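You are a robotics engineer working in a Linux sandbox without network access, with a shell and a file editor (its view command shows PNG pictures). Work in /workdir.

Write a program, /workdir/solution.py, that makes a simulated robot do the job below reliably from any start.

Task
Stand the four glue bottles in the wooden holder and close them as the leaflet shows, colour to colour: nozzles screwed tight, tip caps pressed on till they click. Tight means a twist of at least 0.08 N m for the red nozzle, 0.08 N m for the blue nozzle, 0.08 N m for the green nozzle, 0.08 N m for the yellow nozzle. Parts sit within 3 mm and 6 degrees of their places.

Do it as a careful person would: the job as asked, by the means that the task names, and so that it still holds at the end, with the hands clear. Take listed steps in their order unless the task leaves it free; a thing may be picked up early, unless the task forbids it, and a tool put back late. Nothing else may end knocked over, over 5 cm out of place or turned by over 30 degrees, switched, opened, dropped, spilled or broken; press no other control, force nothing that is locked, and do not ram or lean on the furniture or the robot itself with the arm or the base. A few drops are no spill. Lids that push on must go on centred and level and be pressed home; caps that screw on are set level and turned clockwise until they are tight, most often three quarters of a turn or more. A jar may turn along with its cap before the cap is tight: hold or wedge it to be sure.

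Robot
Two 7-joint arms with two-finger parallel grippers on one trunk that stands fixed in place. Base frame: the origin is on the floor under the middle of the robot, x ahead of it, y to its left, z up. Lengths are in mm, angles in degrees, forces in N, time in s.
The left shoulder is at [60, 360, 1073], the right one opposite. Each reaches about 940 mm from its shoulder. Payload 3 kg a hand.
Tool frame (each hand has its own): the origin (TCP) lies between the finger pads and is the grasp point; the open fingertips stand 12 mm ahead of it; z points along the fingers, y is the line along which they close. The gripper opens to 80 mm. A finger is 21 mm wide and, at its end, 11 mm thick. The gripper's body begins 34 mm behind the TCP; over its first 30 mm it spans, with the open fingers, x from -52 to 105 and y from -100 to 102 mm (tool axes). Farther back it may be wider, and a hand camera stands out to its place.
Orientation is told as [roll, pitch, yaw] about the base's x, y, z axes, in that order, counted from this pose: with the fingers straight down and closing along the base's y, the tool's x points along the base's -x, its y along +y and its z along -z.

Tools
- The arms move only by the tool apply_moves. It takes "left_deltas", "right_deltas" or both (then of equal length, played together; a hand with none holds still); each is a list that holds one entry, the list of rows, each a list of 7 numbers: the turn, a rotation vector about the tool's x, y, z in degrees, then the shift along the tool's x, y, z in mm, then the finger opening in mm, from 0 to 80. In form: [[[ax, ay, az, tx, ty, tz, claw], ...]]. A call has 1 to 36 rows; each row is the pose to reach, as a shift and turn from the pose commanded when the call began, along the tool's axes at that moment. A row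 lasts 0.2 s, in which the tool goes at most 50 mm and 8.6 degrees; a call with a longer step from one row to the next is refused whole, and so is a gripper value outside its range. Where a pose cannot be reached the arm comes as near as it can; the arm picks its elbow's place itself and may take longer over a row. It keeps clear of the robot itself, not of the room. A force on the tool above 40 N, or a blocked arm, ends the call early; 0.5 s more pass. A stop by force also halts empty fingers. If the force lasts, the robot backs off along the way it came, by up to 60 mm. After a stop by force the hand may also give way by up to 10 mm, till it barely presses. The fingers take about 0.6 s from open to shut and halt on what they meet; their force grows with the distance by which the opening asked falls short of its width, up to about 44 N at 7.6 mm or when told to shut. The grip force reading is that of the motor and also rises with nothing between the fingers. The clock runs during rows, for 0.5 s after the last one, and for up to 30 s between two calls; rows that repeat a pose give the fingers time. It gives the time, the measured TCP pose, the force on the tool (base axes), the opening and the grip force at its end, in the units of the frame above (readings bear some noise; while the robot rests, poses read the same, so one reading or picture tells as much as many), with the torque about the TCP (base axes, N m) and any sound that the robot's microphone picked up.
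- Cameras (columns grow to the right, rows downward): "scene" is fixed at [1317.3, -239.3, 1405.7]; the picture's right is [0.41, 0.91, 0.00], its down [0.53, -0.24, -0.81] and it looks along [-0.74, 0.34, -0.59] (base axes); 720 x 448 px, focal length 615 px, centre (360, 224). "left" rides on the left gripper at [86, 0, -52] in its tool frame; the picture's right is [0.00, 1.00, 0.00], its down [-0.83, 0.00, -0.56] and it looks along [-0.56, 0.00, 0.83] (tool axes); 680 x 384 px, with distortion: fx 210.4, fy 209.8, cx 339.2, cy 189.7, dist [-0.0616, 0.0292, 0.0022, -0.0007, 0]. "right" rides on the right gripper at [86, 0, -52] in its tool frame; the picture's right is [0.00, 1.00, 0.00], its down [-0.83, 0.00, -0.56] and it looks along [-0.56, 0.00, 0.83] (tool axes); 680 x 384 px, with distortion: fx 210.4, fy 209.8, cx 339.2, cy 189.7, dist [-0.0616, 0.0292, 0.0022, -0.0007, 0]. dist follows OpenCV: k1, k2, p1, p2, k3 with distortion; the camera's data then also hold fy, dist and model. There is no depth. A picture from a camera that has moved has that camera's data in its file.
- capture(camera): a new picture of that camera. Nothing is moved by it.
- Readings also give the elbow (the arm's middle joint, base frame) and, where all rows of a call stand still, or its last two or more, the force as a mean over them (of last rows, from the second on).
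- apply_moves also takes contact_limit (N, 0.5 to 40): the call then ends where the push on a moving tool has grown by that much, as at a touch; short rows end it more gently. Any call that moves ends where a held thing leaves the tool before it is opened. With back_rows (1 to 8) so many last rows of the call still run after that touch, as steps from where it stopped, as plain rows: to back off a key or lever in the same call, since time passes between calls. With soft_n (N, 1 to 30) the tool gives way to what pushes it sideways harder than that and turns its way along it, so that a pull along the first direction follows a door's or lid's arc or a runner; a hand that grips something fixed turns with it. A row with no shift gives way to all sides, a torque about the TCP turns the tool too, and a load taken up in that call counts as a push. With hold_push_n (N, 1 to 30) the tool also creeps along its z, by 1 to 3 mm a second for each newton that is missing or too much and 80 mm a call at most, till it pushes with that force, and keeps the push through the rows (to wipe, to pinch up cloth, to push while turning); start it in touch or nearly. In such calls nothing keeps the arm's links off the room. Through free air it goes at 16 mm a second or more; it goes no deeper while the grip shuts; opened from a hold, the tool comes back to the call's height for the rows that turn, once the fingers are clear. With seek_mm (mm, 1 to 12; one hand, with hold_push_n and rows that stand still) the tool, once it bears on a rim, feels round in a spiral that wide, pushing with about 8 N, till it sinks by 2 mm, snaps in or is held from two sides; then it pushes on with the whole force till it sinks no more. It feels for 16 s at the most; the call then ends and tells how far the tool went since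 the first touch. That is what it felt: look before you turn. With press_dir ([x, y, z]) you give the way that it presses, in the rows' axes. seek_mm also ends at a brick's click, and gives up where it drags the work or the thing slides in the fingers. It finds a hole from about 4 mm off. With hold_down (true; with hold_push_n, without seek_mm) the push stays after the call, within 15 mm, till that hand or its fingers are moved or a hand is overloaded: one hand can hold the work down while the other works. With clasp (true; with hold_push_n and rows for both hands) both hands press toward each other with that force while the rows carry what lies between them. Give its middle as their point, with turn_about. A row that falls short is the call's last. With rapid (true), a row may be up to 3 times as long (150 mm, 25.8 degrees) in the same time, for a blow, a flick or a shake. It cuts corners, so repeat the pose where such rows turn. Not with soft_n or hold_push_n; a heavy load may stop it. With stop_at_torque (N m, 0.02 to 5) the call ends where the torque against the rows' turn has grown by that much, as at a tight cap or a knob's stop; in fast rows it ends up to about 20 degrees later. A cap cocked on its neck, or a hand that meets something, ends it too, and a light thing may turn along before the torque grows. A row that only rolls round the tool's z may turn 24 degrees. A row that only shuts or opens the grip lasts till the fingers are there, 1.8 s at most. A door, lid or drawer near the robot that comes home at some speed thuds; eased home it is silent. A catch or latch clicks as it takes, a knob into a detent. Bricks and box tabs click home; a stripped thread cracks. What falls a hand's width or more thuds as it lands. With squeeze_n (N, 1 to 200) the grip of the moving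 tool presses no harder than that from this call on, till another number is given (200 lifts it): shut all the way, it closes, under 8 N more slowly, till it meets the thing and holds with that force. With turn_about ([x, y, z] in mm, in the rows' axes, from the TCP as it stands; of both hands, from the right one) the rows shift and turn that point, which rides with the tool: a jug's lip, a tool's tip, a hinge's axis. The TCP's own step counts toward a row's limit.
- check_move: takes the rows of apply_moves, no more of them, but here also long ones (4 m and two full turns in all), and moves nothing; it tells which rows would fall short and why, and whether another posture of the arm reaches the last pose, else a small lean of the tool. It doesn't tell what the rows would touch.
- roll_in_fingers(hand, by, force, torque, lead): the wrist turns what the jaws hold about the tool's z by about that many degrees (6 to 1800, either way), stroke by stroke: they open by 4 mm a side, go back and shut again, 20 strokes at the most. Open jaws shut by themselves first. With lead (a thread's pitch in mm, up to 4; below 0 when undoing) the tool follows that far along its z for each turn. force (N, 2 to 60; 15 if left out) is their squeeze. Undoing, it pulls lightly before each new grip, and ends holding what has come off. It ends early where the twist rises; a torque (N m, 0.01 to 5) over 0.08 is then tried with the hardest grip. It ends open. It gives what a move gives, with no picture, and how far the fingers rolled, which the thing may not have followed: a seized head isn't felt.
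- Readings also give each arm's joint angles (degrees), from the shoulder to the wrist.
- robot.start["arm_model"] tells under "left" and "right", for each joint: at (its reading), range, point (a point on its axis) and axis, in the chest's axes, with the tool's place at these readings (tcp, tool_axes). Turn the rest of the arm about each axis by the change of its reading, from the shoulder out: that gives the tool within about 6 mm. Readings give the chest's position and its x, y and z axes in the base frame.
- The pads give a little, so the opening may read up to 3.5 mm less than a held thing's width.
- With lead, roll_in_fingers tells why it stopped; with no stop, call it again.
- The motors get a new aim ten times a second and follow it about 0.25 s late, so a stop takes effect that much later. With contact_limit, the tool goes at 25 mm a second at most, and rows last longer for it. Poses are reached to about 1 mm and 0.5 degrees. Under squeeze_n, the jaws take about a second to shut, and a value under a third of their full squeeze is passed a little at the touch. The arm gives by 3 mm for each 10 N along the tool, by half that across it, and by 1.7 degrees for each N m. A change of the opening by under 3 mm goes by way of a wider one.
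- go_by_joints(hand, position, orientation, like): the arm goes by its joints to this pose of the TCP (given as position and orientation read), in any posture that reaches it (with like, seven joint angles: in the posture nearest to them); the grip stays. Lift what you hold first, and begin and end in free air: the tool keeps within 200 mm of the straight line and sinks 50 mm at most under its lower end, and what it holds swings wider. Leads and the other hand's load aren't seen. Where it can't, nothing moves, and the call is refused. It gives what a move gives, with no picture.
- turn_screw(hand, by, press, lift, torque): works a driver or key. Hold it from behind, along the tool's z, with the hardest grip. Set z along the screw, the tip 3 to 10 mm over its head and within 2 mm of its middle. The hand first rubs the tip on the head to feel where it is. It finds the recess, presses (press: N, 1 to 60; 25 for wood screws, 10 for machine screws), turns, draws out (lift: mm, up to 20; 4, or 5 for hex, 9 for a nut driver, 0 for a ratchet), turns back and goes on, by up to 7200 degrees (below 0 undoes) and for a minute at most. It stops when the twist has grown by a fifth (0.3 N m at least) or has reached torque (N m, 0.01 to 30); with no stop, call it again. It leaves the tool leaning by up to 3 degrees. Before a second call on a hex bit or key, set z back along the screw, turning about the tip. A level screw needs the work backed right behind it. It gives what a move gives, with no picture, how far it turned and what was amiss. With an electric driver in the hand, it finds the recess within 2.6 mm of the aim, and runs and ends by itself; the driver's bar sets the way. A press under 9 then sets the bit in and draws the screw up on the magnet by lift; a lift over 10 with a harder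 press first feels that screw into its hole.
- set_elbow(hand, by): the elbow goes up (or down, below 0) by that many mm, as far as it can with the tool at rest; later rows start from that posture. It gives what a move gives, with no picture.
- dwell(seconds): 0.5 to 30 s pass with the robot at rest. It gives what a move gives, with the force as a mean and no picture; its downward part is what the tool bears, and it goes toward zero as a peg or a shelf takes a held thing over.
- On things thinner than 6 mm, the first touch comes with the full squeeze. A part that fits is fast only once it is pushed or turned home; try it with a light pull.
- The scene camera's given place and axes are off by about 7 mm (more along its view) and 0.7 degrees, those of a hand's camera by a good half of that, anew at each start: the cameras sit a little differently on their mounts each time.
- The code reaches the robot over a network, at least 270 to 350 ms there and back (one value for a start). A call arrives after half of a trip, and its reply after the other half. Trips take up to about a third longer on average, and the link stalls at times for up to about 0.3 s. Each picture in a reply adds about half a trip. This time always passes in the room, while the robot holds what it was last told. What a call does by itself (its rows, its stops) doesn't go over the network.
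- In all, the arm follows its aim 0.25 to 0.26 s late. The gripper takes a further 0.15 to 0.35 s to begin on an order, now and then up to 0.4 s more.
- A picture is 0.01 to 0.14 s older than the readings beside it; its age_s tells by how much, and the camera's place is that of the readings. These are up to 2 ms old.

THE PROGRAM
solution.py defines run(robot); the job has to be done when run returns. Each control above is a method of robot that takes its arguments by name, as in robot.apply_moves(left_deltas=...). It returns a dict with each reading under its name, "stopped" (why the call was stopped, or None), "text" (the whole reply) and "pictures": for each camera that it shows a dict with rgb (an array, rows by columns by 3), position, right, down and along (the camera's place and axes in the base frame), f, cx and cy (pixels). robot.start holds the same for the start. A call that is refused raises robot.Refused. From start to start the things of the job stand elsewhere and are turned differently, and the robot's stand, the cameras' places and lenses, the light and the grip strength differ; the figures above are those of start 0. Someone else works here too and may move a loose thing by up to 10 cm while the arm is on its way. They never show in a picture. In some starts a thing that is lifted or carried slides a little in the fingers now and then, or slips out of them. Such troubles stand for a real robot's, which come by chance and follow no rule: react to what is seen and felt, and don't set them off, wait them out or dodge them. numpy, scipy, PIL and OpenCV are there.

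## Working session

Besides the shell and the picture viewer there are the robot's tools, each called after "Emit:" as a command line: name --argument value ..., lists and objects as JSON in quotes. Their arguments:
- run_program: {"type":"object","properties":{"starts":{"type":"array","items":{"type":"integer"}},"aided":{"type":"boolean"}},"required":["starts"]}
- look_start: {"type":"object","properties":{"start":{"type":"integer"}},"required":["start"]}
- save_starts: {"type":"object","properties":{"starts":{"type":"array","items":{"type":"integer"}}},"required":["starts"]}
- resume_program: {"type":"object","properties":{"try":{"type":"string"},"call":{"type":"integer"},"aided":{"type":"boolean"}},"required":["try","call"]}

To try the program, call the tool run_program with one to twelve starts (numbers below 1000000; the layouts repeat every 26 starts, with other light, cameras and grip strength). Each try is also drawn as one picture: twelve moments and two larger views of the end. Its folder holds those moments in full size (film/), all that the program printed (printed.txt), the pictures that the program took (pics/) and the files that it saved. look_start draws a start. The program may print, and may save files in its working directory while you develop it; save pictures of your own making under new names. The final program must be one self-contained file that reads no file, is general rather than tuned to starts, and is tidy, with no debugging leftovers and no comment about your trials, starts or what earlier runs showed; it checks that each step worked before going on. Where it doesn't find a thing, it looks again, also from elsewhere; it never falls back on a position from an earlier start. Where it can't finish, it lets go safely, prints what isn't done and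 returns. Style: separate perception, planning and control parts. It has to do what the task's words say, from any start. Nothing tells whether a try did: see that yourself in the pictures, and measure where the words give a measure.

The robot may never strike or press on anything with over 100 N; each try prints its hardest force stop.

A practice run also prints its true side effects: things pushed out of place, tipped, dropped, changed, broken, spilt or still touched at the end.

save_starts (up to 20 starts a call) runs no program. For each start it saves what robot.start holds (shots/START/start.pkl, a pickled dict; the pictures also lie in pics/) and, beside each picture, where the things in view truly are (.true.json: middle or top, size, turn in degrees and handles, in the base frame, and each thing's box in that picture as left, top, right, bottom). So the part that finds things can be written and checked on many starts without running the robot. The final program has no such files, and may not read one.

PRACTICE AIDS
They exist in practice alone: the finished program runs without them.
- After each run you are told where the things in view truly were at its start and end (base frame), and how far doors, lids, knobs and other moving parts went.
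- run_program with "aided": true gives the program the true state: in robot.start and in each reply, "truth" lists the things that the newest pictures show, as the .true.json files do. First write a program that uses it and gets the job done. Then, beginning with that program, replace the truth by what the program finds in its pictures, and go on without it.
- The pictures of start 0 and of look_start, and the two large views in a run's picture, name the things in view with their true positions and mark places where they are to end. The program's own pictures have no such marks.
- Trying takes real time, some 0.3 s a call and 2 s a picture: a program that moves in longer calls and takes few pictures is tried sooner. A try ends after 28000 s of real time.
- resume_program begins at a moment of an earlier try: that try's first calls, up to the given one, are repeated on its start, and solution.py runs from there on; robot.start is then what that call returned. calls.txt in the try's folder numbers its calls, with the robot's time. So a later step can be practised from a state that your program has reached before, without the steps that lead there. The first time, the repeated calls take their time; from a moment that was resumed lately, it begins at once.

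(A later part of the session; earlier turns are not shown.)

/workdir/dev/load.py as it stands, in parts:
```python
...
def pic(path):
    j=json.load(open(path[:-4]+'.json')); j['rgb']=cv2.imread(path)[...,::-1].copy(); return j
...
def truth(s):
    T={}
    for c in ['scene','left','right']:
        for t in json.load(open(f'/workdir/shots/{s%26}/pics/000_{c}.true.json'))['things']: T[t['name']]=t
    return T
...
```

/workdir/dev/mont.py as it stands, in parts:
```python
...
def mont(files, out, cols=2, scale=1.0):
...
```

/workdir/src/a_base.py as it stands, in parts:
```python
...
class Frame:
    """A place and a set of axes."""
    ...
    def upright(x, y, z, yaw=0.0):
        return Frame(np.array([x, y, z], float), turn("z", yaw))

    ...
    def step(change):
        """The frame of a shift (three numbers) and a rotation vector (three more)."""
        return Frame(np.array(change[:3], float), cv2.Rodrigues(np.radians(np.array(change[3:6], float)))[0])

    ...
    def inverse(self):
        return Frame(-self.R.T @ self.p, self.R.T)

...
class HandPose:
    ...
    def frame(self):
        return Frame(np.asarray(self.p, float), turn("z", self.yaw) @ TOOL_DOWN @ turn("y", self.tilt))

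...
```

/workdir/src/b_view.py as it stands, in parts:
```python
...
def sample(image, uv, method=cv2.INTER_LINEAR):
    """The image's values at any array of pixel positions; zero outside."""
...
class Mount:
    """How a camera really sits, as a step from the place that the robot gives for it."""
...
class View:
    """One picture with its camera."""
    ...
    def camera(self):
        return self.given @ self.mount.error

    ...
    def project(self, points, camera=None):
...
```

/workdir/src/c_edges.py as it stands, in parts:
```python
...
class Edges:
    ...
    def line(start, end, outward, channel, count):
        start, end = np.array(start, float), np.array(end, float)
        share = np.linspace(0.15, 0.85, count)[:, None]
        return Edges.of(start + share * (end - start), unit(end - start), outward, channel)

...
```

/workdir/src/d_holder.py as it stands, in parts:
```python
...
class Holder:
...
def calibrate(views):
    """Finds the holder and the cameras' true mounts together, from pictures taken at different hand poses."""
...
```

```bash
cd /workdir && cat src/c_edges.py src/d_holder.py
```

```text
# ======================================================================================================================
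# Perception: fitting models to edges
# ======================================================================================================================

@dataclass
class Edges:
    """Points on a model's edges, the edges' directions, the ways out of the surface, and the channel of each."""
    points: np.ndarray
    along: np.ndarray
    outward: np.ndarray
    channel: np.ndarray

    @staticmethod
    def of(points, along, outward, channel):
        points = np.asarray(points, float).reshape(-1, 3)
        return Edges(points, *(np.broadcast_to(np.asarray(v, float), points.shape) for v in (along, outward, channel)))

    @staticmethod
    def line(start, end, outward, channel, count):
        start, end = np.array(start, float), np.array(end, float)
        share = np.linspace(0.15, 0.85, count)[:, None]
        return Edges.of(start + share * (end - start), unit(end - start), outward, channel)

    @staticmethod
    def join(pieces):
        return Edges(*(np.vstack([getattr(piece, name) for piece in pieces])
                       for name in ("points", "along", "outward", "channel")))

    def __getitem__(self, chosen):
        return Edges(self.points[chosen], self.along[chosen], self.outward[chosen], self.channel[chosen])


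@dataclass
class Trace:
    """Where the edges of a model were found in one picture."""
    view: View
    points: np.ndarray
    found: np.ndarray
    normals: np.ndarray
    weights: np.ndarray
    sought: int

    def misses(self, frame, camera=None):
        """The distances in pixels, across the edges, between the model at this frame and what was found."""
        return ((self.view.project(frame(self.points), camera) - self.found) * self.normals).sum(1)


def trace_edges(view, edges, frame, reach, clear):
    """Looks for each edge point of the model within reach (pixels) of where it is expected."""
    uv = view.project(frame(edges.points))
    shown = sample(clear, uv) > 0.99
    edges, uv = edges[shown], uv[shown]
    along = unit(view.project(frame(edges.points + 0.05 * edges.along)) - uv)
    normals = along[:, ::-1] * (1, -1)
    outward = view.project(frame(edges.points + 0.05 * edges.outward)) - uv
    normals *= np.where((normals * outward).sum(1) < 0, -1, 1)[:, None]
    steps = np.arange(-reach - 0.5, reach + 0.51, 0.5)
    probes = uv[:, None] + steps[:, None] * normals[:, None]
    slope = sum(sample(image, probes, cv2.INTER_CUBIC) * normals[:, None, [k]] for k, image in enumerate(view.slopes))
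    response = np.where(edges.channel.any(1)[:, None], -(slope * edges.channel[:, None]).sum(2),
                        np.linalg.norm(slope, axis=2) * 0.6)
    before, middle, after = response[:, :-2], response[:, 1:-1], response[:, 2:]
    peaks = np.where((middle >= before) & (middle > after), middle, 0.0)
    rows = np.arange(len(uv))
    best = (peaks * np.exp(-0.5 * (steps[1:-1] / reach) ** 2)).argmax(1)
    a, b, c = before[rows, best], middle[rows, best], after[rows, best]
    offset = steps[1:-1][best] + 0.25 * (a - c) / np.minimum(a - 2 * b + c, -1e-9)
    weights = ramp(peaks[rows, best], 0.008, 0.035)
    good = weights > 0
    return Trace(view, edges.points[good], (uv + offset[:, None] * normals)[good], normals[good], weights[good],
                 len(uv))


def solve_robustly(misses, weights, spread, scale, start=None):
    """The parameters that make the misses small; spread is how far each parameter may be expected to stray."""
    values = np.zeros(len(spread)) if start is None else np.array(start, float)
    for _ in range(5):
        now = misses(values)
        slopes = np.stack([(misses(values + 0.01 * e) - now) / 0.01 for e in np.eye(len(values))], 1)
        trust = weights / (1 + (now / scale) ** 2) / 0.5 ** 2
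        stiffness = slopes.T @ (slopes * trust[:, None]) + np.diag(spread ** -2.0)
        values = values - np.linalg.solve(stiffness, slopes.T @ (trust * now) + values / spread ** 2)
    return values


@dataclass
class Fit:
    """A fitted pose and the share of the visible edges that agree with it."""
    frame: Frame
    agreement: float
    traces: list


def fit_model(model, frame, views, spread, reaches=(4.0, 2.5, 1.5), clear=None, start=None):
    """Moves the model onto its edges in the views. spread limits shifts and turns in the model's own axes."""
    spread = np.array(spread, float)
    free = spread > 0
    clear = clear or [view.clear() for view in views]

    def placed(values):
        change = np.zeros(6)
        change[free] = values
        return frame @ Frame.step(change)

    values = np.zeros(free.sum()) if start is None else (frame.inverse @ start).change[free]
    for reach in reaches:
        now = placed(values)
        traces = [trace_edges(view, model.edges(now.inverse(view.camera.p)), now, reach, mask)
                  for view, mask in zip(views, clear)]
        weights = np.concatenate([trace.weights for trace in traces])

        def misses(values):
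            moved = placed(values)
            return np.concatenate([trace.misses(moved) for trace in traces])

        values = solve_robustly(misses, weights, spread[free], 0.3 * reach, values)
    agreement = (np.abs(misses(values)) < 0.8).sum() / max(sum(trace.sought for trace in traces), 12)
    return Fit(placed(values), float(agreement), traces)


# ======================================================================================================================
# Perception: the holder, and the cameras' mounts
# ======================================================================================================================

@dataclass
class Holder:
    frame: Frame
    order: tuple

    @property
    def table(self):
        return float(self.frame.p[2])

    def pocket(self, colour):
        """The frame of a bottle that stands in the pocket of this colour."""
        return self.frame @ Frame.upright(POCKET_X[self.order.index(colour)], 0.0, HOLDER_PLATE[2], 90.0)

    @property
    def solids(self):
        return [self.frame(box_corners(size * (-0.5, -0.5, 0), size * (0.5, 0.5, 1)))
                for size in (HOLDER_SIZE, HOLDER_PLATE)]

    def edges(self, eye):
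        """The edges of the pockets' mouths and of the colour marks, and the top's outline against the table."""
        (length, width, top), (short, long) = HOLDER_SIZE * (0.5, 0.5, 1), POCKET_SIZE / 2
        pieces = []
        for x, colour in zip(POCKET_X, self.order):
            pieces.append(Edges.line((x - short, long, top), (x + short, long, top), (0, 1, 0), CHANNELS["dark"], 5))
            for side in (-1, 1):
                at = x + side * short
                pieces.append(Edges.line((at, -long, top), (at, long, top), (side, 0, 0), CHANNELS["dark"], 8))
                pieces.append(Edges.line((at, MARK_Y[0], top), (at, MARK_Y[1], top), (side, 0, 0), CHANNELS[colour], 2))
            pieces.append(Edges.line((x - short, MARK_Y[1], top), (x + short, MARK_Y[1], top), (0, 1, 0),
                                     CHANNELS[colour], 4))
        for x in (POCKET_X[:-1] + POCKET_X[1:]) / 2:
            for side in (-1, 1):
                if side * eye[1] < width - 10:
                    pieces.append(Edges.line((x - short, side * width, top), (x + short, side * width, top),
                                             (0, side, 0), CHANNELS["wood"], 5))
        return Edges.join(pieces)


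def holder_guesses(view):
    """Poses (x, y, z, yaw) that put two of the holder's marks on two coloured patches of the picture."""
    patches = [(colour, uv) for colour in COLOURS for uv in view.blobs(colour)]
    if len(patches) < 2:
        return np.zeros((0, 4))
    rays = view.rays([uv for _, uv in patches])
    names = np.array([colour for colour, _ in patches])[rays[:, 2] < -0.25]
    rays = rays[rays[:, 2] < -0.25]
    spread = rays[:, :2] / -rays[:, 2:]
    first, second = np.nonzero(names[:, None] != names)
    gap = spread[second] - spread[first]
    guesses = []
    for i, j in ((0, 3), (0, 2), (1, 3)):
        drop = (POCKET_X[j] - POCKET_X[i]) / np.maximum(np.linalg.norm(gap, axis=1), 1e-6)
        along = unit(gap)
        middle = (view.camera.p[:2] + drop[:, None] * spread[first] - POCKET_X[i] * along
                  - np.mean(MARK_Y) * along[:, ::-1] * (-1, 1))
        guesses.append(np.c_[middle, view.camera.p[2] - drop - HOLDER_SIZE[2],
                             np.degrees(np.arctan2(along[:, 1], along[:, 0]))])
    guesses = np.vstack(guesses)
    return guesses[(np.abs(guesses[:, 2] - 750) < 150) & (np.linalg.norm(guesses[:, :2], axis=1) < 1100)]


def spot_holder(view):
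    """The likeliest holder in one picture, as a fit, or None."""
    guesses = holder_guesses(view)
    if not len(guesses):
        return None
    cos, sin = (f(np.radians(guesses[:, 3:])) for f in (np.cos, np.sin))

    def read(image, xs, ys):
        x, y = (grid.ravel() for grid in np.meshgrid(xs, ys, indexing="ij"))
        points = np.stack([cos * x - sin * y, sin * x + cos * y, 0 * cos * x + HOLDER_SIZE[2]], -1)
        return sample(image, view.project(points + guesses[:, None, :3]))

    walls, rail = POCKET_X[:-1] + 32, [np.mean(MARK_Y)]
    marks = np.stack([read(view.colour[colour], (POCKET_X[:, None] + (-9, 0, 9)).ravel(), rail)
                      .reshape(-1, 4, 3).mean(2) for colour in COLOURS], 2)
    orders = np.array(list(itertools.permutations(range(4))))
    match = marks[:, np.arange(4), orders].mean(2)
    wood = np.c_[read(view.colour["wood"], walls, (-36, -15, 15)), read(view.colour["wood"], POCKET_X, [36])].mean(1)
    value = view.hsv[..., 2].copy()
    hollow = ramp(read(value, POCKET_X, (-15, 15)).mean(1) / (read(value, walls, (-15, 15)).mean(1) + 1e-3), 1.0, 0.6)
    score = match.max(1) * wood * (0.3 + 0.7 * hollow)
    best = None
    for k in np.argsort(-score)[:3]:
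        if score[k] > 0.12:
            holder = Holder(Frame.upright(*guesses[k]), tuple(COLOURS[c] for c in orders[match[k].argmax()]))
            fit = fit_model(holder, holder.frame, [view], (30, 30, 30, 0.3, 0.3, 10), (7.0, 5.0, 3.0, 2.0, 1.5))
            if fit.agreement > 0.45 and (best is None or fit.agreement > best[1].agreement):
                best = Holder(fit.frame, holder.order), fit
    return best


def calibrate(views):
    """Finds the holder and the cameras' true mounts together, from pictures taken at different hand poses."""
    spotted = [found for found in map(spot_holder, views) if found]
    if not spotted:
        return None
    holder = max(spotted, key=lambda found: found[1].agreement)[0]
    middle = np.median([found.frame.p for found, _ in spotted], axis=0)
    holder = Holder(Frame.upright(*middle, holder.frame.yaw), holder.order)
    traces = [fit.traces[0] for found, fit in spotted if np.linalg.norm(found.frame.p - middle) < 40]
    mounts = list({view.mount.name: view.mount for view in views}.values())
    spread = np.r_[30.0, 30.0, 30.0, 5.0, np.tile([4.0, 4.0, 4.0, 0.5, 0.5, 0.5], len(mounts))]
    origin = holder.frame

    def unpack(values):
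        for mount, change in zip(mounts, values[4:].reshape(-1, 6)):
            mount.error = Frame.step(change)
        return origin @ Frame.upright(*values[:4])

    def misses(values):
        frame = unpack(values)
        return np.concatenate([trace.misses(frame) for trace in traces])

    values = None
    for scale, reach in ((4.0, 0), (1.0, 2.5), (0.6, 1.5), (0.4, 0)):
        values = solve_robustly(misses, np.concatenate([trace.weights for trace in traces]), spread, scale, values)
        holder = Holder(unpack(values), holder.order)
        if reach:
            traces = [trace_edges(view, holder.edges(holder.frame.inverse(view.camera.p)), holder.frame, reach,
                                  view.clear()) for view in views]
    return holder, traces
```

```bash
cd /workdir && cat src/h_kin.py src/k_arm.py dev/load.py dev/x_survey.py dev/t1.py dev/mont.py
```

```text
# ======================================================================================================================
# Planning: what an arm can reach
# ======================================================================================================================

class Chain:
    """An arm's kinematics, from the model that the robot gives."""

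    def __init__(self, model, chest):
        self.zero = np.array(model["at"], float)
        self.limits = np.array(model["range"], float)
        self.points = chest(model["point"])
        self.axes = unit(np.array(model["axis"], float) @ chest.R.T)
        self.tool = chest @ Frame(np.array(model["tcp"], float),
                                  Rotation.from_matrix(np.array(model["tool_axes"], float).T).as_matrix())
        self.shoulder = self.points[0]
        self.sense = float(np.sign(self.shoulder[1] - chest.p[1]))

    def forward(self, joints):
        """The tool's frame and the Jacobian (mm and degrees for each degree)."""
        p, R, axes, points = np.zeros(3), np.eye(3), [], []
        for axis, point, angle in zip(self.axes, self.points, np.radians(joints - self.zero)):
            axes.append(R @ axis)
            points.append(p + R @ point)
            R = R @ cv2.Rodrigues(axis * angle)[0]
            p = points[-1] - R @ point
        tool = Frame(p, R) @ self.tool
        return tool, np.vstack([np.radians(np.cross(axes, tool.p - points)).T, np.array(axes).T])

    def azimuth(self, point):
        return heading(point - self.shoulder)

    def wound(self, pose, wrist=None):
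        """The same pose, its yaw counted as the last joint would wind to it (or has wound, at that angle)."""
        middle = self.azimuth(pose.p) + self.sense * (self.limits[6].mean() if wrist is None else wrist)
        return HandPose(pose.p, middle + wrap(pose.yaw - middle), pose.tilt)

    def solve(self, pose):
        """The joints of the elbow-up posture at this pose, or None where it is out of reach."""
        wrist = pose.frame((0.0, 0.0, -207.0))
        reach = np.hypot(np.linalg.norm((wrist - self.shoulder)[:2]) - 88, wrist[2] - self.shoulder[2])
        if reach > 725:
            return None
        azimuth = self.azimuth(wrist)
        joints = np.array([-self.sense * azimuth, 25.0, 0.0, 105.0, 0.0, 50.0,
                           self.sense * (self.wound(pose).yaw - azimuth)])
        scale, goal = np.array([1, 1, 1, 5, 5, 5.0]), pose.frame
        for _ in range(25):
            tool, jacobian = self.forward(joints)
            error = np.r_[goal.p - tool.p, np.degrees(cv2.Rodrigues(goal.R @ tool.R.T)[0].ravel())] * scale
            if np.linalg.norm(error) < 0.5:
                return joints
            jacobian = np.delete(jacobian * scale[:, None], 2, axis=1)
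            step = np.linalg.solve(jacobian.T @ jacobian + 0.05 * np.eye(6), jacobian.T @ error)
            joints = joints + np.insert(step * min(1.0, 25 / np.abs(step).max()), 2, 0.0)
        return None

    def ease(self, pose):
        """Degrees to spare before a joint's limit, a stretched elbow or a straight wrist; negative if there are none."""
        joints = self.solve(pose)
        if joints is None:
            return -90.0
        return float(min((joints - self.limits[:, 0]).min() - 12, (self.limits[:, 1] - joints).min() - 12,
                         joints[3] - 46, joints[5] - 12))

    def nearest_easy(self, pose):
        """The pose, drawn towards the shoulder as far as it takes to be within easy reach."""
        inward = unit((self.shoulder - pose.p) * (1, 1, 0))
        for distance in range(0, 240, 20):
            if self.ease(pose.shifted(distance * inward)) > 3:
                return pose.shifted(distance * inward)
        return None

    @property
    def rest(self):
        """High in front of the own shoulder, out of the other arm's way."""
        return HandPose(self.shoulder + (330.0, 0.0, 190.0), 0.0)


# Wrist angle, tilt, height over the table, and offset of the hand from the spot, along its view and along the holder.
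SURVEY = ((80, 15, 230, 0, -70), (35, -12, 175, -50, 40), (-10, 20, 270, -30, 0), (-85, 0, 200, -20, 80),
          (-130, 25, 175, 30, 0), (-170, 5, 220, -20, -70))


def survey_poses(chain, holder):
    """Hand poses from which the holder and the table round it are seen from all sides."""
    for wrist, tilt, height, ahead, along in SURVEY:
        yaw = chain.azimuth(holder.frame.p) + chain.sense * wrist
        pose = chain.nearest_easy(HandPose(holder.frame((along, 0.0, height)) + turn("z", yaw)[:, 0] * ahead, yaw, tilt))
        if pose:
            yield pose


# ======================================================================================================================
# Control: moving one arm
# ======================================================================================================================

class Trouble(Exception):
    """A step did not work."""


class Arm:
    """One arm. It keeps track of the commanded pose, from which the robot counts each call's rows."""

    def __init__(self, robot, hand):
        self.robot, self.hand, self.reply = robot, hand, robot.start
        chest = Frame(np.array(robot.start["chest position"], float), np.array(robot.start["chest axes"], float).T)
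        self.chain = Chain(robot.start["arm_model"][hand], chest)
        self.mount = Mount(hand)
        self.commanded = self.tool
        self.claw = float(np.clip(round(self.opening), 0, 80))

    def read(self, name):
        return np.array(self.reply[f"{self.hand}_{name}"], float)

    @property
    def tool(self):
        return Frame(self.read("position"), turn("xyz", self.read("orientation")) @ TOOL_DOWN)

    @property
    def opening(self):
        return float(self.read("opening"))

    @property
    def pose(self):
        return self.chain.wound(HandPose.nearest(self.commanded), self.read("joint angles")[6])

    def play(self, frames, **options):
        """Runs through these tool frames, one a row. Gives the reason if the robot stopped early."""
        for first in range(0, len(frames), 20):
            batch = frames[first:first + 20]
            changes = [(self.commanded.inverse @ frame).change for frame in batch]
            rows = [[*map(float, change[3:]), *map(float, change[:3]), float(self.claw)] for change in changes]
            self.reply = self.robot.apply_moves(**{f"{self.hand}_deltas": [rows]}, **options)
            if self.reply["stopped"]:
                self.commanded = self.tool
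                return self.reply["stopped"]
            self.commanded = batch[-1]
        return None

    def glide(self, *goals, step=40.0, settle=0, **options):
        """Moves along straight legs through the poses, slowing down at the end of the last."""
        frames, here = [], self.pose
        for number, goal in enumerate(goals, 1):
            goal = self.chain.wound(goal)
            rows = max(np.linalg.norm(goal.p - here.p) / step,
                       np.hypot(goal.yaw - here.yaw, goal.tilt - here.tilt) / 8.0, 1e-3)
            shares = np.arange(1, np.ceil(rows) + 1) / np.ceil(rows)
            if number == len(goals) and step > 10 and rows > 0.2:
                shares = np.r_[shares[:-1], 1 - np.array([0.4, 0.1, 0.0]) / np.ceil(rows)]
            frames += [here.towards(goal, share).frame for share in shares]
            here = goal
        return self.play(frames + frames[-1:] * settle, **options)

    def go(self, *goals, **options):
        """A move through free air, which has to arrive."""
        stopped = self.glide(*goals, **options)
        miss = (self.tool.inverse @ goals[-1].frame).change
        if stopped or np.linalg.norm(miss[:3]) > 8 or np.linalg.norm(miss[3:]) > 3:
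            self.commanded = self.tool
            raise Trouble(f"the {self.hand} hand did not arrive ({stopped or 'out of reach'})")

    def travel(self, goal, height, **options):
        """Goes to the pose by way of a height at which nothing is in the way."""
        here = self.pose
        legs = [here.at_height(height)] if here.p[2] < height - 3 else []
        legs += [goal.at_height(height)] if goal.p[2] < height - 3 else []
        self.go(*legs, goal, **options)

    def jaws(self, opening, **options):
        self.claw = opening
        self.play([self.commanded], **options)

    def look(self):
        return View(self.robot.capture(camera=self.hand)["pictures"][self.hand], self.mount, self.opening)

import sys,glob,json,pickle,types,os,time
import numpy as np, cv2
sys.path.insert(0,'/workdir/dev')
from mont import mont
np.set_printoptions(precision=2,suppress=True,linewidth=200)
os.system('cat /workdir/src/*.py > /tmp/sol.py')
sys.path.insert(0,'/tmp')
from sol import *
import sol
def pic(path):
    j=json.load(open(path[:-4]+'.json')); j['rgb']=cv2.imread(path)[...,::-1].copy(); return j
def start_views(s):
    d=pickle.load(open(f'/workdir/shots/{s}/start.pkl','rb'))
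    return [View(d['pictures'][c],Mount(c),None if c=='scene' else 80) for c in ('scene','left','right')]
def truth(s):
    T={}
    for c in ['scene','left','right']:
        for t in json.load(open(f'/workdir/shots/{s%26}/pics/000_{c}.true.json'))['things']: T[t['name']]=t
    return T
def start(s): return pickle.load(open(f'/workdir/shots/{s%26}/start.pkl','rb'))
def run(robot):
    import time,pickle
    np.set_printoptions(precision=2,suppress=True)
    arms={h:Arm(robot,h) for h in HANDS}
    views=[View(robot.start['pictures'][h],arms[h].mount,80) for h in HANDS]
    holder=max(filter(None,map(spot_holder,views)),key=lambda f:f[1].agreement)[0]
    arms['left'].travel(arms['left'].chain.rest,1100)
    for h in ('right','left'):
        a=arms[h]
        for pose in survey_poses(a.chain,holder):
            a.go(pose,settle=2); v=a.look(); views.append(v)
            print(h,pose.p,round(pose.yaw),pose.tilt,'err',a.tool.p-pose.p,'cam',(a.tool.inverse@v.tool).change,a.read('joint angles'),np.round(a.chain.solve(pose)))
        if h=='right': a.travel(a.chain.rest,1100)
    t=time.time(); holder,traces=calibrate(views)
    print(holder.frame.p,holder.frame.yaw,[a.mount.error.change for a in arms.values()],time.time()-t)
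    print([round(float(np.median(abs(t.misses(holder.frame)))),2) for t in traces if len(t.points)])
from load import *
for s in range(26):
    t=time.time(); o=[]
    V=start_views(s)
    for v in V:
        r=spot_holder(v)
        o.append('%s %4.0f %s %.2f'%(np.round(r[0].frame.p),r[0].frame.yaw,''.join(c[0] for c in r[0].order),r[1].agreement) if r else '-'*30)
    print(s,*o,'%.1fs'%(time.time()-t))
import sys, cv2, numpy as np
def mont(files, out, cols=2, scale=1.0):
    ims=[cv2.imread(f) if isinstance(f,str) else f for f in files]
    ims=[cv2.resize(i,None,fx=scale,fy=scale,interpolation=cv2.INTER_CUBIC if scale>1 else cv2.INTER_AREA) for i in ims]
    h=max(i.shape[0] for i in ims); w=max(i.shape[1] for i in ims)
    rows=(len(ims)+cols-1)//cols
    M=np.zeros((rows*h,cols*w,3),np.uint8)
    for k,i in enumerate(ims):
        r,c=divmod(k,cols); M[r*h:r*h+i.shape[0],c*w:c*w+i.shape[1]]=i
    cv2.imwrite(out,M)
if __name__=='__main__':
    mont(sys.argv[4:],sys.argv[1],int(sys.argv[2]),float(sys.argv[3]))
```

View /workdir/start0/pics/000_scene.png

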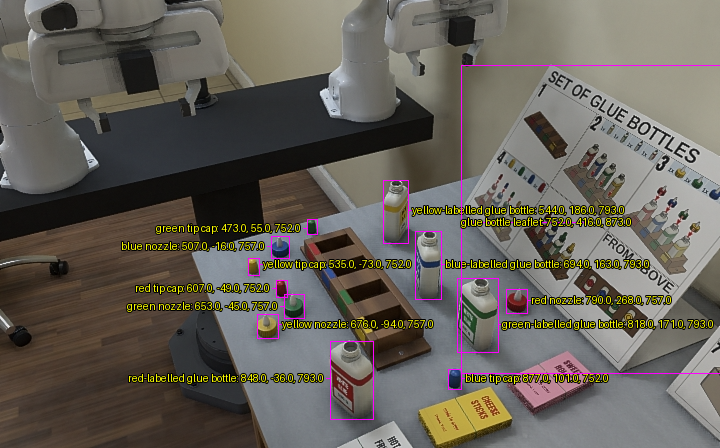

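```bash
cd /workdir && ls runs/010_start0 runs/010_start0/pics runs/008_start0/pics runs/011_start0/pics | head -150; cat runs/010_start0/printed.txt | cut -c1-260 | head -60; cat dev/lib0.py
```

```text
runs/008_start0/pics:
000_left.json
000_left.png
000_right.json
000_right.png
000_scene.json
000_scene.png
035_left.json
035_left.png
045_left.json
045_left.png
048_left.json
048_left.png
051_left.json
051_left.png
063_left.json
063_left.png
072_left.json
072_left.png

runs/010_start0:
calls.txt
film
film.png
pics
printed.txt
solution.py

runs/010_start0/pics:
000_left.json
000_left.png
000_right.json
000_right.png
000_scene.json
000_scene.png
015_left.json
015_left.png
023_left.json
023_left.png
037_left.json
037_left.png
052_left.json
052_left.png
054_left.json
054_left.png
057_left.json
057_left.png
101_left.json
101_left.png
105_left.json
105_left.png
108_left.json
108_left.png
125_left.json
125_left.png
140_left.json
140_left.png
142_left.json
142_left.png
145_left.json
145_left.png
148_left.json
148_left.png
150_left.json
150_left.png
152_left.json
152_left.png
154_left.json
154_left.png
156_left.json
156_left.png
158_left.json
158_left.png
161_left.json
161_left.png
163_left.json
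163_left.png
165_left.json
165_left.png
167_left.json
167_left.png
169_left.json
169_left.png
173_left.json
173_left.png
175_left.json
175_left.png
178_left.json
178_left.png
180_left.json
180_left.png

runs/011_start0/pics:
000_left.json
000_left.png
000_right.json
000_right.png
000_scene.json
000_scene.png
004_right.json
004_right.png
006_right.json
006_right.png
009_right.json
009_right.png
011_right.json
011_right.png
014_right.json
014_right.png
016_right.json
016_right.png
022_left.json
022_left.png
024_left.json
024_left.png
027_left.json
027_left.png
029_left.json
029_left.png
032_left.json
032_left.png
034_left.json
034_left.png
fine [1.62, 0.87, 1.07, 0.58]
[('green-labe', [818.0, 171.0, 793.0], -178.0, 0, [740.0, 846.0])]
fine [1.54, 0.39]
[('green-labe', [697.0, 60.0, 837.0], 90.0, 0, [784.0, 890.0])]
in t 31.1 p [696.4, 59.0, 825.3] o [-0.1, -7.9, -90.0] F [0.6, 1.2, -0.3] M [0.01, -0.04, -0.03] open 29.3 gf 22.2 stop stopped in row 10 (left hand): the force on the tool changed {}
fine [1.41, 0.36]
grip t 47.7 p [653.6, -44.7, 754.1] o [-0.1, 0.1, 70.1] F [0.3, -0.1, -1.2] M [0.0, 0.01, -0.04] open 28.2 gf 22.6 stop  {}
[('green nozz', [654.0, -45.0, 757.0], 170.0, 0, [740.0, 774.0])]
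fine [3.03, 2.04, 1.98, 1.53]
[('green-labe', [696.0, 60.0, 801.0], 90.0, 0, [748.0, 854.0]), ('green nozz', [697.0, 61.0, 876.0], 170.0, 0, [859.0, 893.0])]
on t 65.5 p [696.2, 60.6, 863.7] o [-0.1, 0.1, 70.1] F [-0.2, 0.4, -0.2] M [-0.01, -0.03, -0.02] open 28.2 gf 22.4 stop stopped in row 13 (left hand): the force on the tool changed {}
[('green nozz', [696.0, 61.0, 867.0], 170.0, 0, [850.0, 884.0])]
roll t 98.9 p [695.3, 60.5, 859.1] o [-0.1, 0.1, -170.1] F [-0.1, 0.1, 0.4] M [-0.03, 0.0, 0.01] open 42.9 gf 0.0 stop  {'fingers rolled': 600.0, 'strokes': 4}
[('green nozz', [696.0, 60.0, 862.0], -69.0, 0, [845.0, 879.0])]
[-0.4, 46.8, 32.1, 88.5, -29.1, 53.2, -128.9]
14.1 0.0 0.01 [0.21, -0.47, 0.01]  
5.9 0.0 -0.03 [0.18, -0.22, 0.25]  
-2.4 0.04 -0.03 [0.25, 0.16, -0.28]  
-10.0 0.02 0.0 [0.35, 0.66, 2.73]  
-18.2 0.01 0.01 [0.73, 0.16, 2.97]  
-26.2 0.01 -0.01 [0.72, 0.15, 2.96]  
-34.1 0.0 0.0 [0.4, 0.9, 2.19]  
-42.3 -0.01 -0.01 [0.59, 0.19, 0.05]  
-49.9 0.0 0.01 [0.14, 0.54, 0.02]  
-58.0 0.01 -0.04 [0.51, 1.21, 2.43]  
-66.0 -0.02 0.0 [0.6, 0.74, 2.43]  
-74.0 0.01 0.02 [0.58, 0.75, 2.44]  
-81.9 0.03 0.06 [1.66, 2.75, 2.78]  
-89.7 0.06 0.1 [0.61, 2.43, 3.13] [88.0, 179.0] 
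-97.8 0.16 0.16 [1.26, 2.76, 3.32] [88.0, 171.0] 
-105.3 0.35 0.4 [3.26, 0.85, 2.21] [88.0, 168.0] 
fine [2.2, 1.85, 1.53, 0.46]
grip t 173.2 p [472.9, 55.5, 756.1] o [-0.2, 0.3, -0.1] F [0.7, -0.3, -0.1] M [0.01, 0.0, 0.0] open 15.5 gf 24.6 stop  {}
fine [1.55, 0.72, 0.76, 1.48]
[('green nozz', [697.0, 60.0, 861.0], 170.0, 0, [844.0, 878.0]), ('green tip ', [697.0, 60.0, 898.0], -49.0, 0, [886.0, 911.0])]
on t 193.7 p [696.8, 60.2, 875.8] o [-0.2, 0.3, -0.1] F [-0.3, 0.8, 0.4] M [-0.02, 0.0, 0.02] open 16.3 gf 28.3 stop stopped in row 15 (left hand): the force on the tool changed {}
[('green nozz', [697.0, 60.0, 861.0], 170.0, 0, [844.0, 878.0]), ('green tip ', [697.0, 60.0, 872.0], -49.0, 0, [860.0, 885.0])]
press t 196.8 p [697.1, 60.1, 875.7] o [-0.3, 0.2, -0.1] F [-0.3, 0.5, 4.0] M [0.01, 0.0, 0.01] open 16.3 gf 27.7 stop  {}
[('green tip ', [697.0, 60.0, 872.0], -49.0, 0, [860.0, 885.0])]
press t 198.9 p [697.2, 60.1, 875.7] o [-0.3, 0.2, -0.1] F [-0.7, 0.3, 5.6] M [0.01, 0.01, 0.03] open 16.3 gf 28.3 stop  {}
[('green tip ', [698.0, 60.0, 872.0], -49.0, 0, [860.0, 885.0])]
press t 201.0 p [696.8, 59.9, 875.6] o [-0.3, 0.1, -0.1] F [-0.8, 0.7, 9.2] M [0.05, 0.02, -0.02] open 16.3 gf 27.3 stop  {}
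[('green tip ', [697.0, 60.0, 872.0], -49.0, 0, [860.0, 885.0])]
press t 203.0 p [697.1, 60.2, 874.7] o [-0.2, 0.1, 0.0] F [-1.1, 1.8, 8.3] M [0.05, 0.05, 0.01] open 16.3 gf 27.8 stop  {'heard': 'snap'}
[('green tip ', [698.0, 60.0, 871.0], -49.0, 0, [859.0, 884.0])]
press t 205.1 p [696.8, 60.1, 874.7] o [-0.2, 0.1, 0.0] F [-1.0, 1.8, 10.2] M [0.1, 0.02, -0.01] open 16.3 gf 27.5 stop  {}
[('green tip ', [697.0, 60.0, 871.0], -49.0, 0, [859.0, 884.0])]
press t 207.2 p [698.1, 59.9, 874.6] o [-0.3, 0.0, 0.0] F [-2.2, 1.4, 14.5] M [0.06, 0.05, 0.06] open 16.3 gf 27.3 stop  {}
[('green tip ', [699.0, 60.0, 871.0], -49.0, 1, [859.0, 884.0])]
press t 209.2 p [698.0, 59.9, 874.5] o [-0.4, -0.1, 0.0] F [-1.2, 0.4, 15.2] M [0.06, -0.03, 0.01] open 16.3 gf 27.6 stop  {}
[('green tip ', [699.0, 60.0, 871.0], -50.0, 1, [859.0, 884.0])]
press t 211.3 p [698.0, 60.1, 873.2] o [-0.4, -0.2, 0.0] F [-1.9, -0.4, 16.2] M [0.01, -0.01, 0.04] open 16.2 gf 27.4 stop  {}
[('green tip ', [698.0, 60.0, 871.0], -51.0, 1, [859.0, 884.0])]
press t 213.6 p [698.6, 60.0, 870.8] o [-0.4, -0.2, 0.0] F [-2.5, 1.9, 16.1] M [0.03, 0.03, 0.03] open 16.1 gf 27.2 stop  {}
[('green tip ', [698.0, 60.0, 871.0], -55.0, 1, [859.0, 884.0])]
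press t 215.6 p [698.2, 59.9, 870.7] o [-0.3, -0.3, 0.0] F [-1.9, 1.3, 19.5] M [0.0, 0.0, 0.0] open 15.8 gf 43.7 stop  {}
[('green tip ', [698.0, 60.0, 871.0], -55.0, 1, [859.0, 884.0])]
press t 217.7 p [698.4, 59.8, 870.6] o [-0.3, -0.2, 0.0] F [-3.1, 1.3, 20.8] M [0.04, 0.02, 0.03] open 15.8 gf 44.3 stop  {}
[('green tip ', [698.0, 60.0, 871.0], -55.0, 1, [859.0, 884.0])]
press t 219.8 p [698.7, 59.7, 870.7] o [-0.3, -0.2, 0.0] F [-4.3, 1.3, 25.1] M [0.07, 0.08, 0.04] open 15.8 gf 43.7 stop  {}
import numpy as np, pickle, time
from scipy.spatial.transform import Rotation as Rot
R0=np.diag([-1.,1,-1])
def Rof(o): return Rot.from_euler('xyz',o,degrees=True).as_matrix()@R0
def down(yaw,tilt=0): return Rof([0,0,yaw])@Rot.from_euler('y',tilt,degrees=True).as_matrix()
class A:
    def __init__(s,robot,h): s.r=robot; s.h=h; s.last=robot.start; s.claw=80; s.sync()
    def sync(s): s.cp=s.p; s.cR=s.R
    @property
    def p(s): return np.array(s.last[s.h+'_position'])
    @property
    def R(s): return Rof(s.last[s.h+'_orientation'])
    def rows(s,rows,**k):
        rows=[[float(x) for x in r] for r in rows]
        s.last=s.r.apply_moves(**{s.h+'_deltas':[rows]},**k)
        if s.last['stopped'] or 'hold_push_n' in k: s.sync()
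        else: s.cp=s.cp+s.cR@rows[-1][3:6]; s.cR=s.cR@Rot.from_rotvec(rows[-1][:3],degrees=True).as_matrix()
        return s.last
    def go(s,p=None,R=None,claw=None,step=40,astep=8,hold=0,**k):
        p=s.cp if p is None else np.array(p,float); R=s.cR if R is None else R
        if claw is not None: s.claw=claw
        d=s.cR.T@(p-s.cp); w=Rot.from_matrix(s.cR.T@R).as_rotvec(degrees=True)
        n=int(max(1,np.ceil(np.linalg.norm(d)/step),np.ceil(np.linalg.norm(w)/astep)))
        rows=[[*(w*i/n),*(d*i/n),s.claw] for i in range(1,n+1)]
        rows+= [rows[-1]]*hold
        return s.rows(rows,**k)
    def fine(s,p,R=None,tol=0.6,**k):
        R=s.cR if R is None else R; p=np.array(p,float)
        s.go(p,R,**k); e=[]
        for i in range(4):
            e.append(np.round(np.linalg.norm(s.p-p),2))
            if e[-1]<tol: break
            s.go(p+[0,0,2]); s.go(p)
        print('fine',[float(x) for x in e])
    def grip(s,c,**k):
        s.claw=c; return s.rows([[0,0,0,0,0,0,c]],**k)
    def show(s,tag=''):
        L=s.last;h=s.h
        print(tag,'t',L['time_s'],'p',L[h+'_position'],'o',L[h+'_orientation'],'F',L[h+'_force'],'M',L[h+'_moment'],'open',L[h+'_opening'],'gf',L[h+'_grip_force'],'stop',(L['stopped'] or '')[:60],{k:v for k,v in L.items() if not k.startswith(('left_','right','chest','truth','pictures','text','time_s','left j','stopped'))})
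    def cap(s):
        return s.r.capture(camera=s.h)
def tr(L,*k): print([(t['name'][:10],t['centre'],t['yaw'],t['tilt'],t['foot_top_z']) for t in L.cap()['truth'] if any(a in t['name'] for a in k)])
```

```bash
cd /workdir/dev && python3 mont.py /tmp/m.png 2 1.0 ../runs/010_start0/pics/{015,023,037,052,054,140}_left.png && head -c 1500 ../shots/0/pics/000_scene.true.json; ls ../runs/005_start0/pics ../runs/006_start0/pics | grep png | tr '\n' ' '
```

```text
{"time_s": 0.0, "things": [{"name": "red-labelled glue bottle", "centre": [848.0, -36.0, 793.0], "size": [57.0, 30.0, 106.0], "yaw": -161.0, "tilt": 0, "foot_top_z": [740.0, 846.0], "box": [330, 341, 373, 419]}, {"name": "blue-labelled glue bottle", "centre": [694.0, 163.0, 793.0], "size": [57.0, 30.0, 106.0], "yaw": -19.0, "tilt": 0, "foot_top_z": [740.0, 846.0], "box": [415, 231, 441, 299]}, {"name": "green-labelled glue bottle", "centre": [818.0, 171.0, 793.0], "size": [57.0, 30.0, 106.0], "yaw": -178.0, "tilt": 0, "foot_top_z": [740.0, 846.0], "box": [457, 278, 498, 352]}, {"name": "yellow-labelled glue bottle", "centre": [544.0, 186.0, 793.0], "size": [57.0, 30.0, 106.0], "yaw": -48.0, "tilt": 0, "foot_top_z": [740.0, 846.0], "box": [383, 180, 408, 243]}, {"name": "red nozzle", "centre": [790.0, 268.0, 757.0], "size": [29.0, 29.0, 34.0], "yaw": 127.0, "tilt": 0, "foot_top_z": [740.0, 774.0], "box": [506, 289, 527, 313]}, {"name": "red tip cap", "centre": [607.0, -49.0, 752.0], "size": [17.0, 17.0, 25.0], "yaw": 136.0, "tilt": 0, "foot_top_z": [740.0, 765.0], "box": [276, 280, 287, 297]}, {"name": "blue nozzle", "centre": [507.0, -16.0, 757.0], "size": [29.0, 29.0, 34.0], "yaw": 128.0, "tilt": 0, "foot_top_z": [740.0, 774.0], "box": [271, 236, 289, 258]}, {"name": "blue tip cap", "centre": [877.0, 101.0, 752.0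], "size": [17.0, 17.0, 25.0], "yaw": 20.0, "tilt": 0, "foot_top_z": [740.0, 765.0], "box": [448, 369, 461, 389]}, {"name": "green nozzle", "centre": [653.0, -45.0, 000_left.png 000_right.png 000_scene.png 017_left.png 019_left.png 023_left.png 025_left.png 027_left.png 034_left.png 036_left.png 040_left.png 042_left.png 043_left.png 047_left.png 049_left.png 053_left.png 055_left.png 058_left.png 062_left.png 065_left.png 066_left.png 067_left.png 070_left.png 073_left.png 076_left.png 079_left.png 081_left.png 085_left.png 087_left.png 089_left.png 091_left.png 096_left.png 098_left.png 101_left.png 103_left.png 105_left.png 107_left.png 110_left.png 112_left.png 
```

View /tmp/m.png

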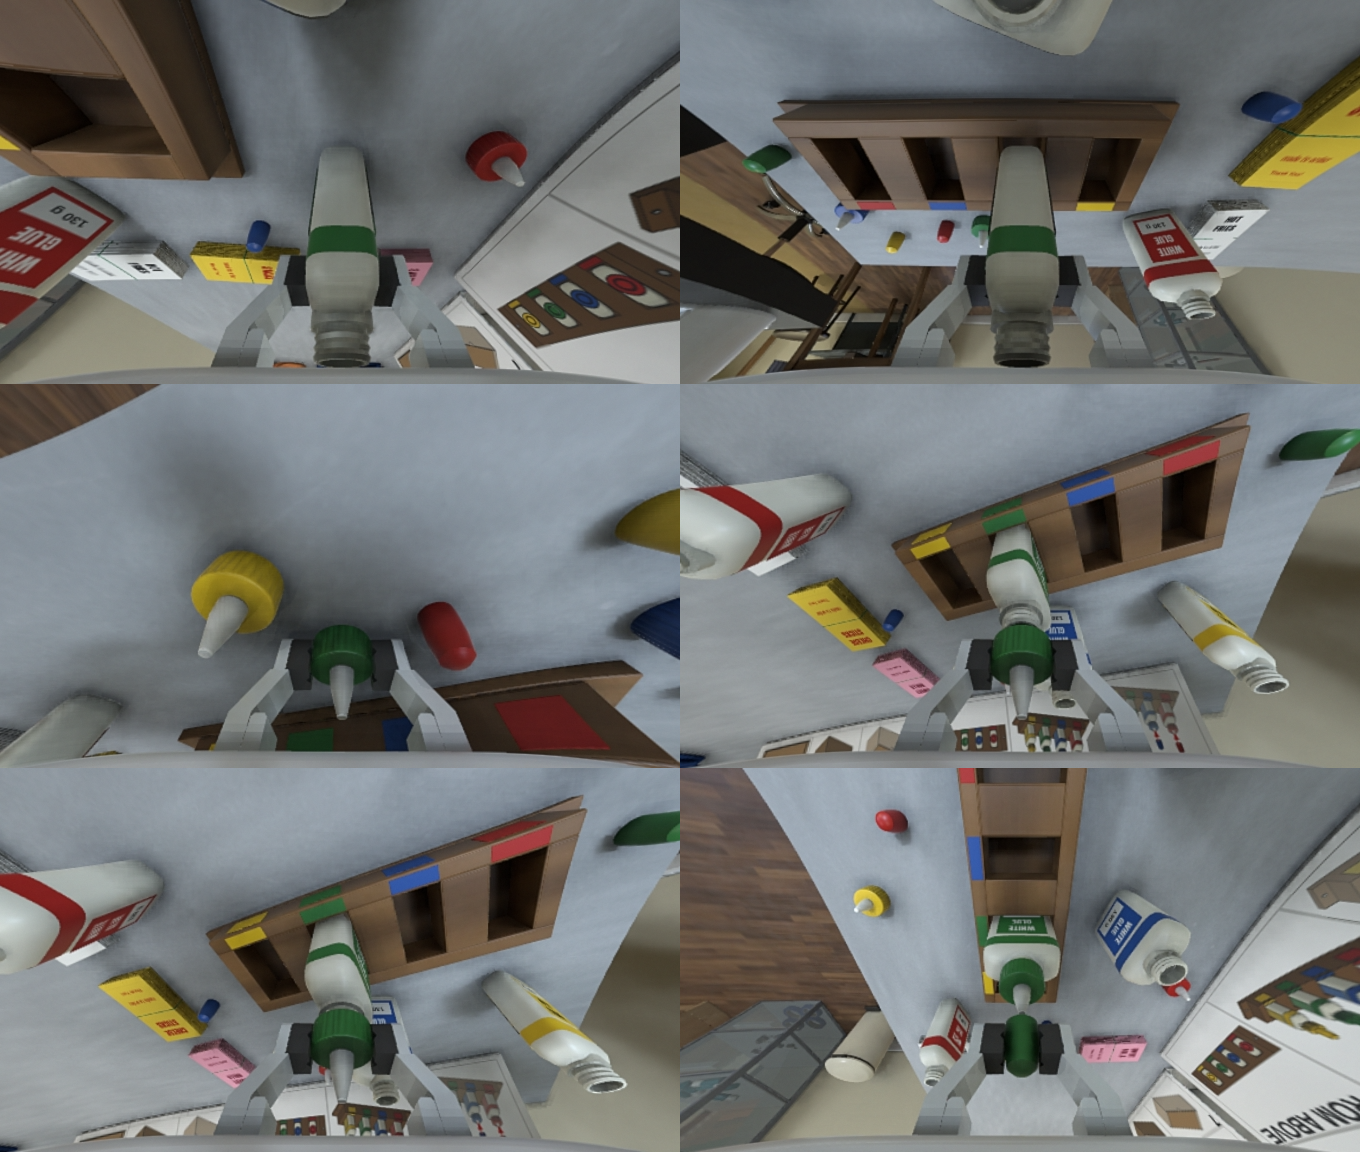

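```bash
cd /workdir/dev && cat >> load.py <<'EOF'
def run_views(d,mounts=None,opening=80):
    mounts=mounts or {c:Mount(c) for c in ('scene','left','right')}
    V=[]
    for f in sorted(glob.glob(f'/workdir/runs/{d}/pics/*.png')):
        c=f[:-4].split('_')[-1]
        if c in mounts:
            v=View(pic(f),mounts[c],None if c=='scene' else opening); v.name=os.path.basename(f)[:-4]; V.append(v)
    return V,mounts
def calibrated(d):
    V,M=run_views(d); V=[v for v in V if v.mount.name!='scene']
    fn=f'/tmp/cal_{d}.pkl'
    if os.path.exists(fn):
        hp,hy,order,E=pickle.load(open(fn,'rb'))
        for c in E: M[c].error=Frame.step(E[c])
        return V,M,Holder(Frame.upright(*hp,hy),order)
    holder,tr=calibrate(V)
    pickle.dump((holder.frame.p,holder.frame.yaw,holder.order,{c:M[c].error.change for c in M}),open(fn,'wb'))
    return V,M,holder
def rect(view,frame,x0,x1,z0,z1,s=8,y=0):
    X,Z=np.meshgrid(np.arange(x0,x1,1/s),np.arange(z1,z0,-1/s))
    im=sample(view.rgb,view.project(frame(np.stack([X,0*X+y,Z],-1))),cv2.INTER_CUBIC)[...,::-1].copy()
    for z in range(int(np.ceil(z0/10))*10,z1,10):
        r=int((z1-z)*s); cv2.line(im,(0,r),(12,r),(255,0,255),1); cv2.putText(im,str(z),(12,r+4),0,0.35,(255,0,255))
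    for x in range(int(np.ceil(x0/10))*10,x1,10):
        c=int((x-x0)*s); cv2.line(im,(c,0),(c,12),(255,0,255),1); cv2.putText(im,str(x),(c-8,24),0,0.35,(255,0,255))
    return im
EOF
cat > p1.py <<'EOF'
from load import *
V,M,H=calibrated('011_start0')
print(H.frame.p,H.frame.yaw,{c:M[c].error.change for c in M})
T=truth(0)
ims=[]
for n,t in T.items():
    if 'labelled' in n:
        F=Frame.upright(*t['centre'][:2],740,t['yaw'])
        best=[]
        for v in V:
            e=F.inverse(v.camera.p)-(0,0,50); uv=v.project(F((0,0,50.)))
            if 60<uv[0]<620 and 30<uv[1]<300: best.append((abs(e[1])/np.linalg.norm(e)**2,v,np.sign(e[1])))
        best.sort(key=lambda b:-b[0])
        for b in best[:2]:
            ims.append(rect(b[1],F,-38,38,-5,112,5,b[2]*14.8))
mont(ims,'/tmp/m.png',4)
EOF
python3 p1.py
```

```text
[664.78  59.87 739.66] 0.07848945690615194 {'scene': array([0., 0., 0., 0., 0., 0.]), 'left': array([-0.88, -1.96, -3.49, -0.13, -0.05, -0.21]), 'right': array([ 3.81,  0.9 , -0.83, -0.48,  0.06,  0.22])}
```

View /tmp/m.png

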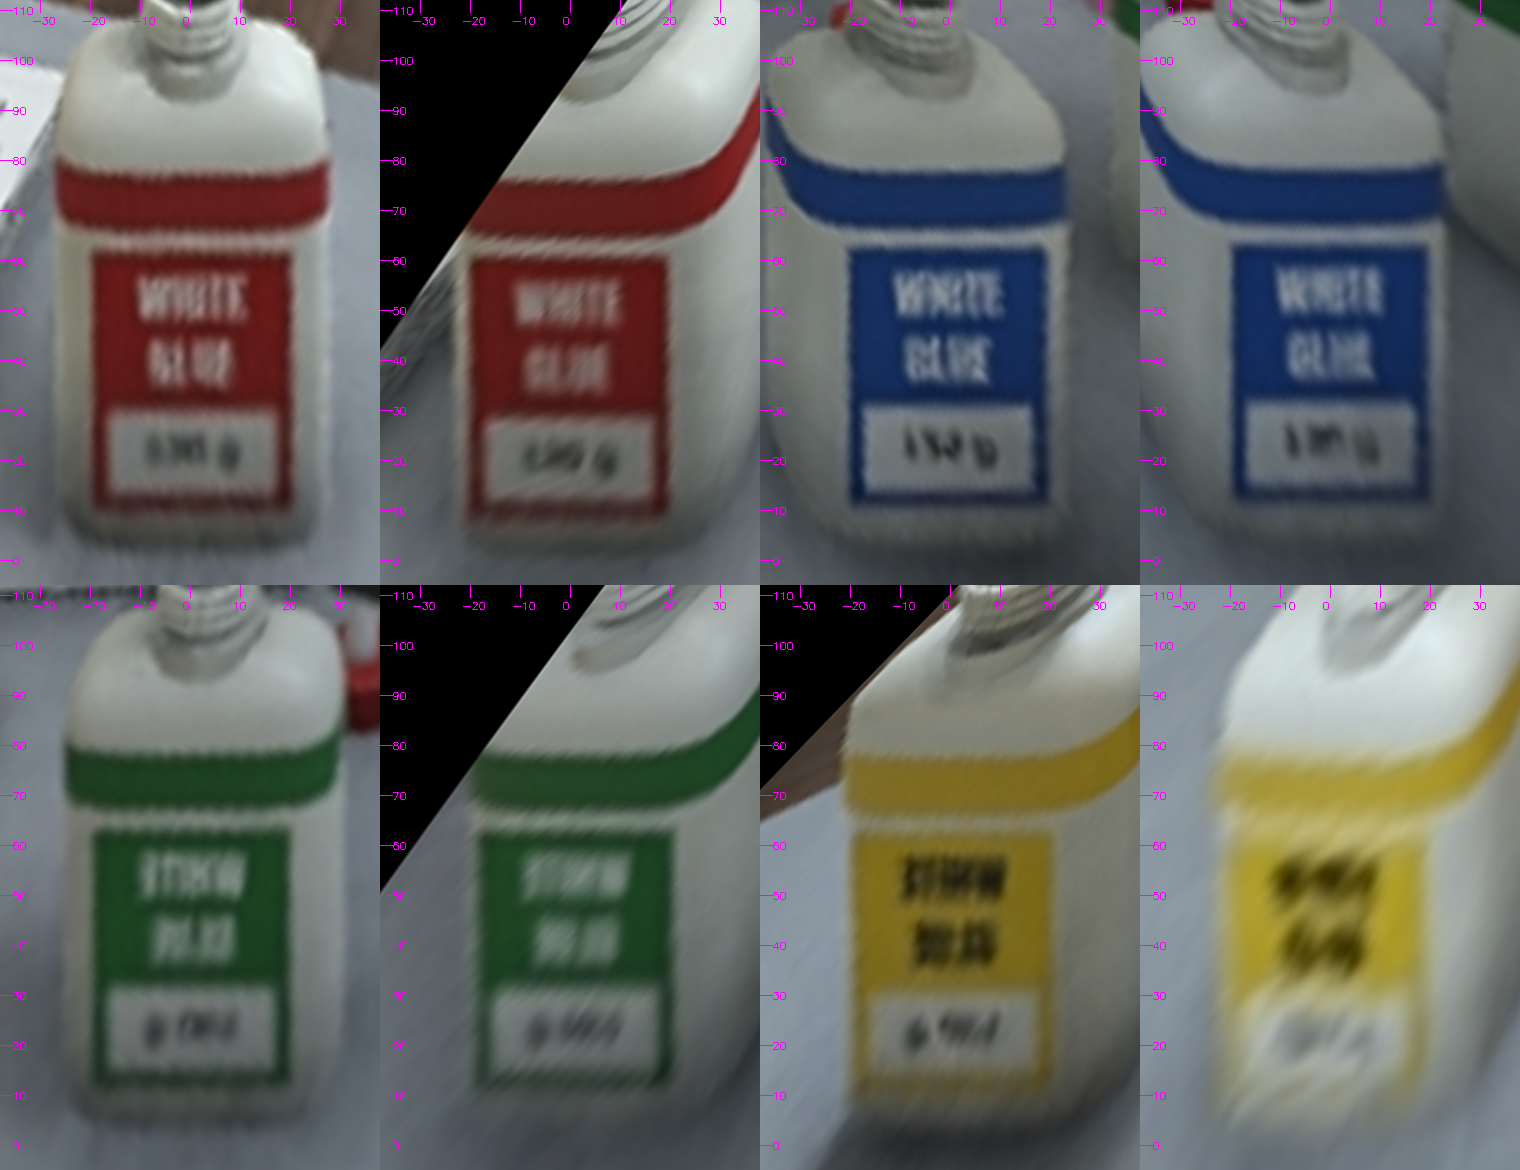

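```bash
cd /workdir/dev && cat > p2.py <<'EOF'
from load import *
ims=[]
for f,box in [('010_start0/pics/037',(180,150,120,120)),('010_start0/pics/037',(280,225,120,120)),('010_start0/pics/037',(390,190,120,120)),('010_start0/pics/140',(280,200,120,120)),('010_start0/pics/015',(280,260,120,120)),('010_start0/pics/015',(440,100,120,120)),('010_start0/pics/052',(280,190,120,120)),('010_start0/pics/142',(280,200,120,120))]:
    im=cv2.imread(f'/workdir/runs/{f}_left.png'); x,y,w,h=box
    ims.append(np.clip(im[y:y+h,x:x+w].astype(float)*1.4,0,255).astype(np.uint8))
mont(ims,'/tmp/m.png',4,3.2)
EOF
python3 p2.py
```

```text
(no output)
```

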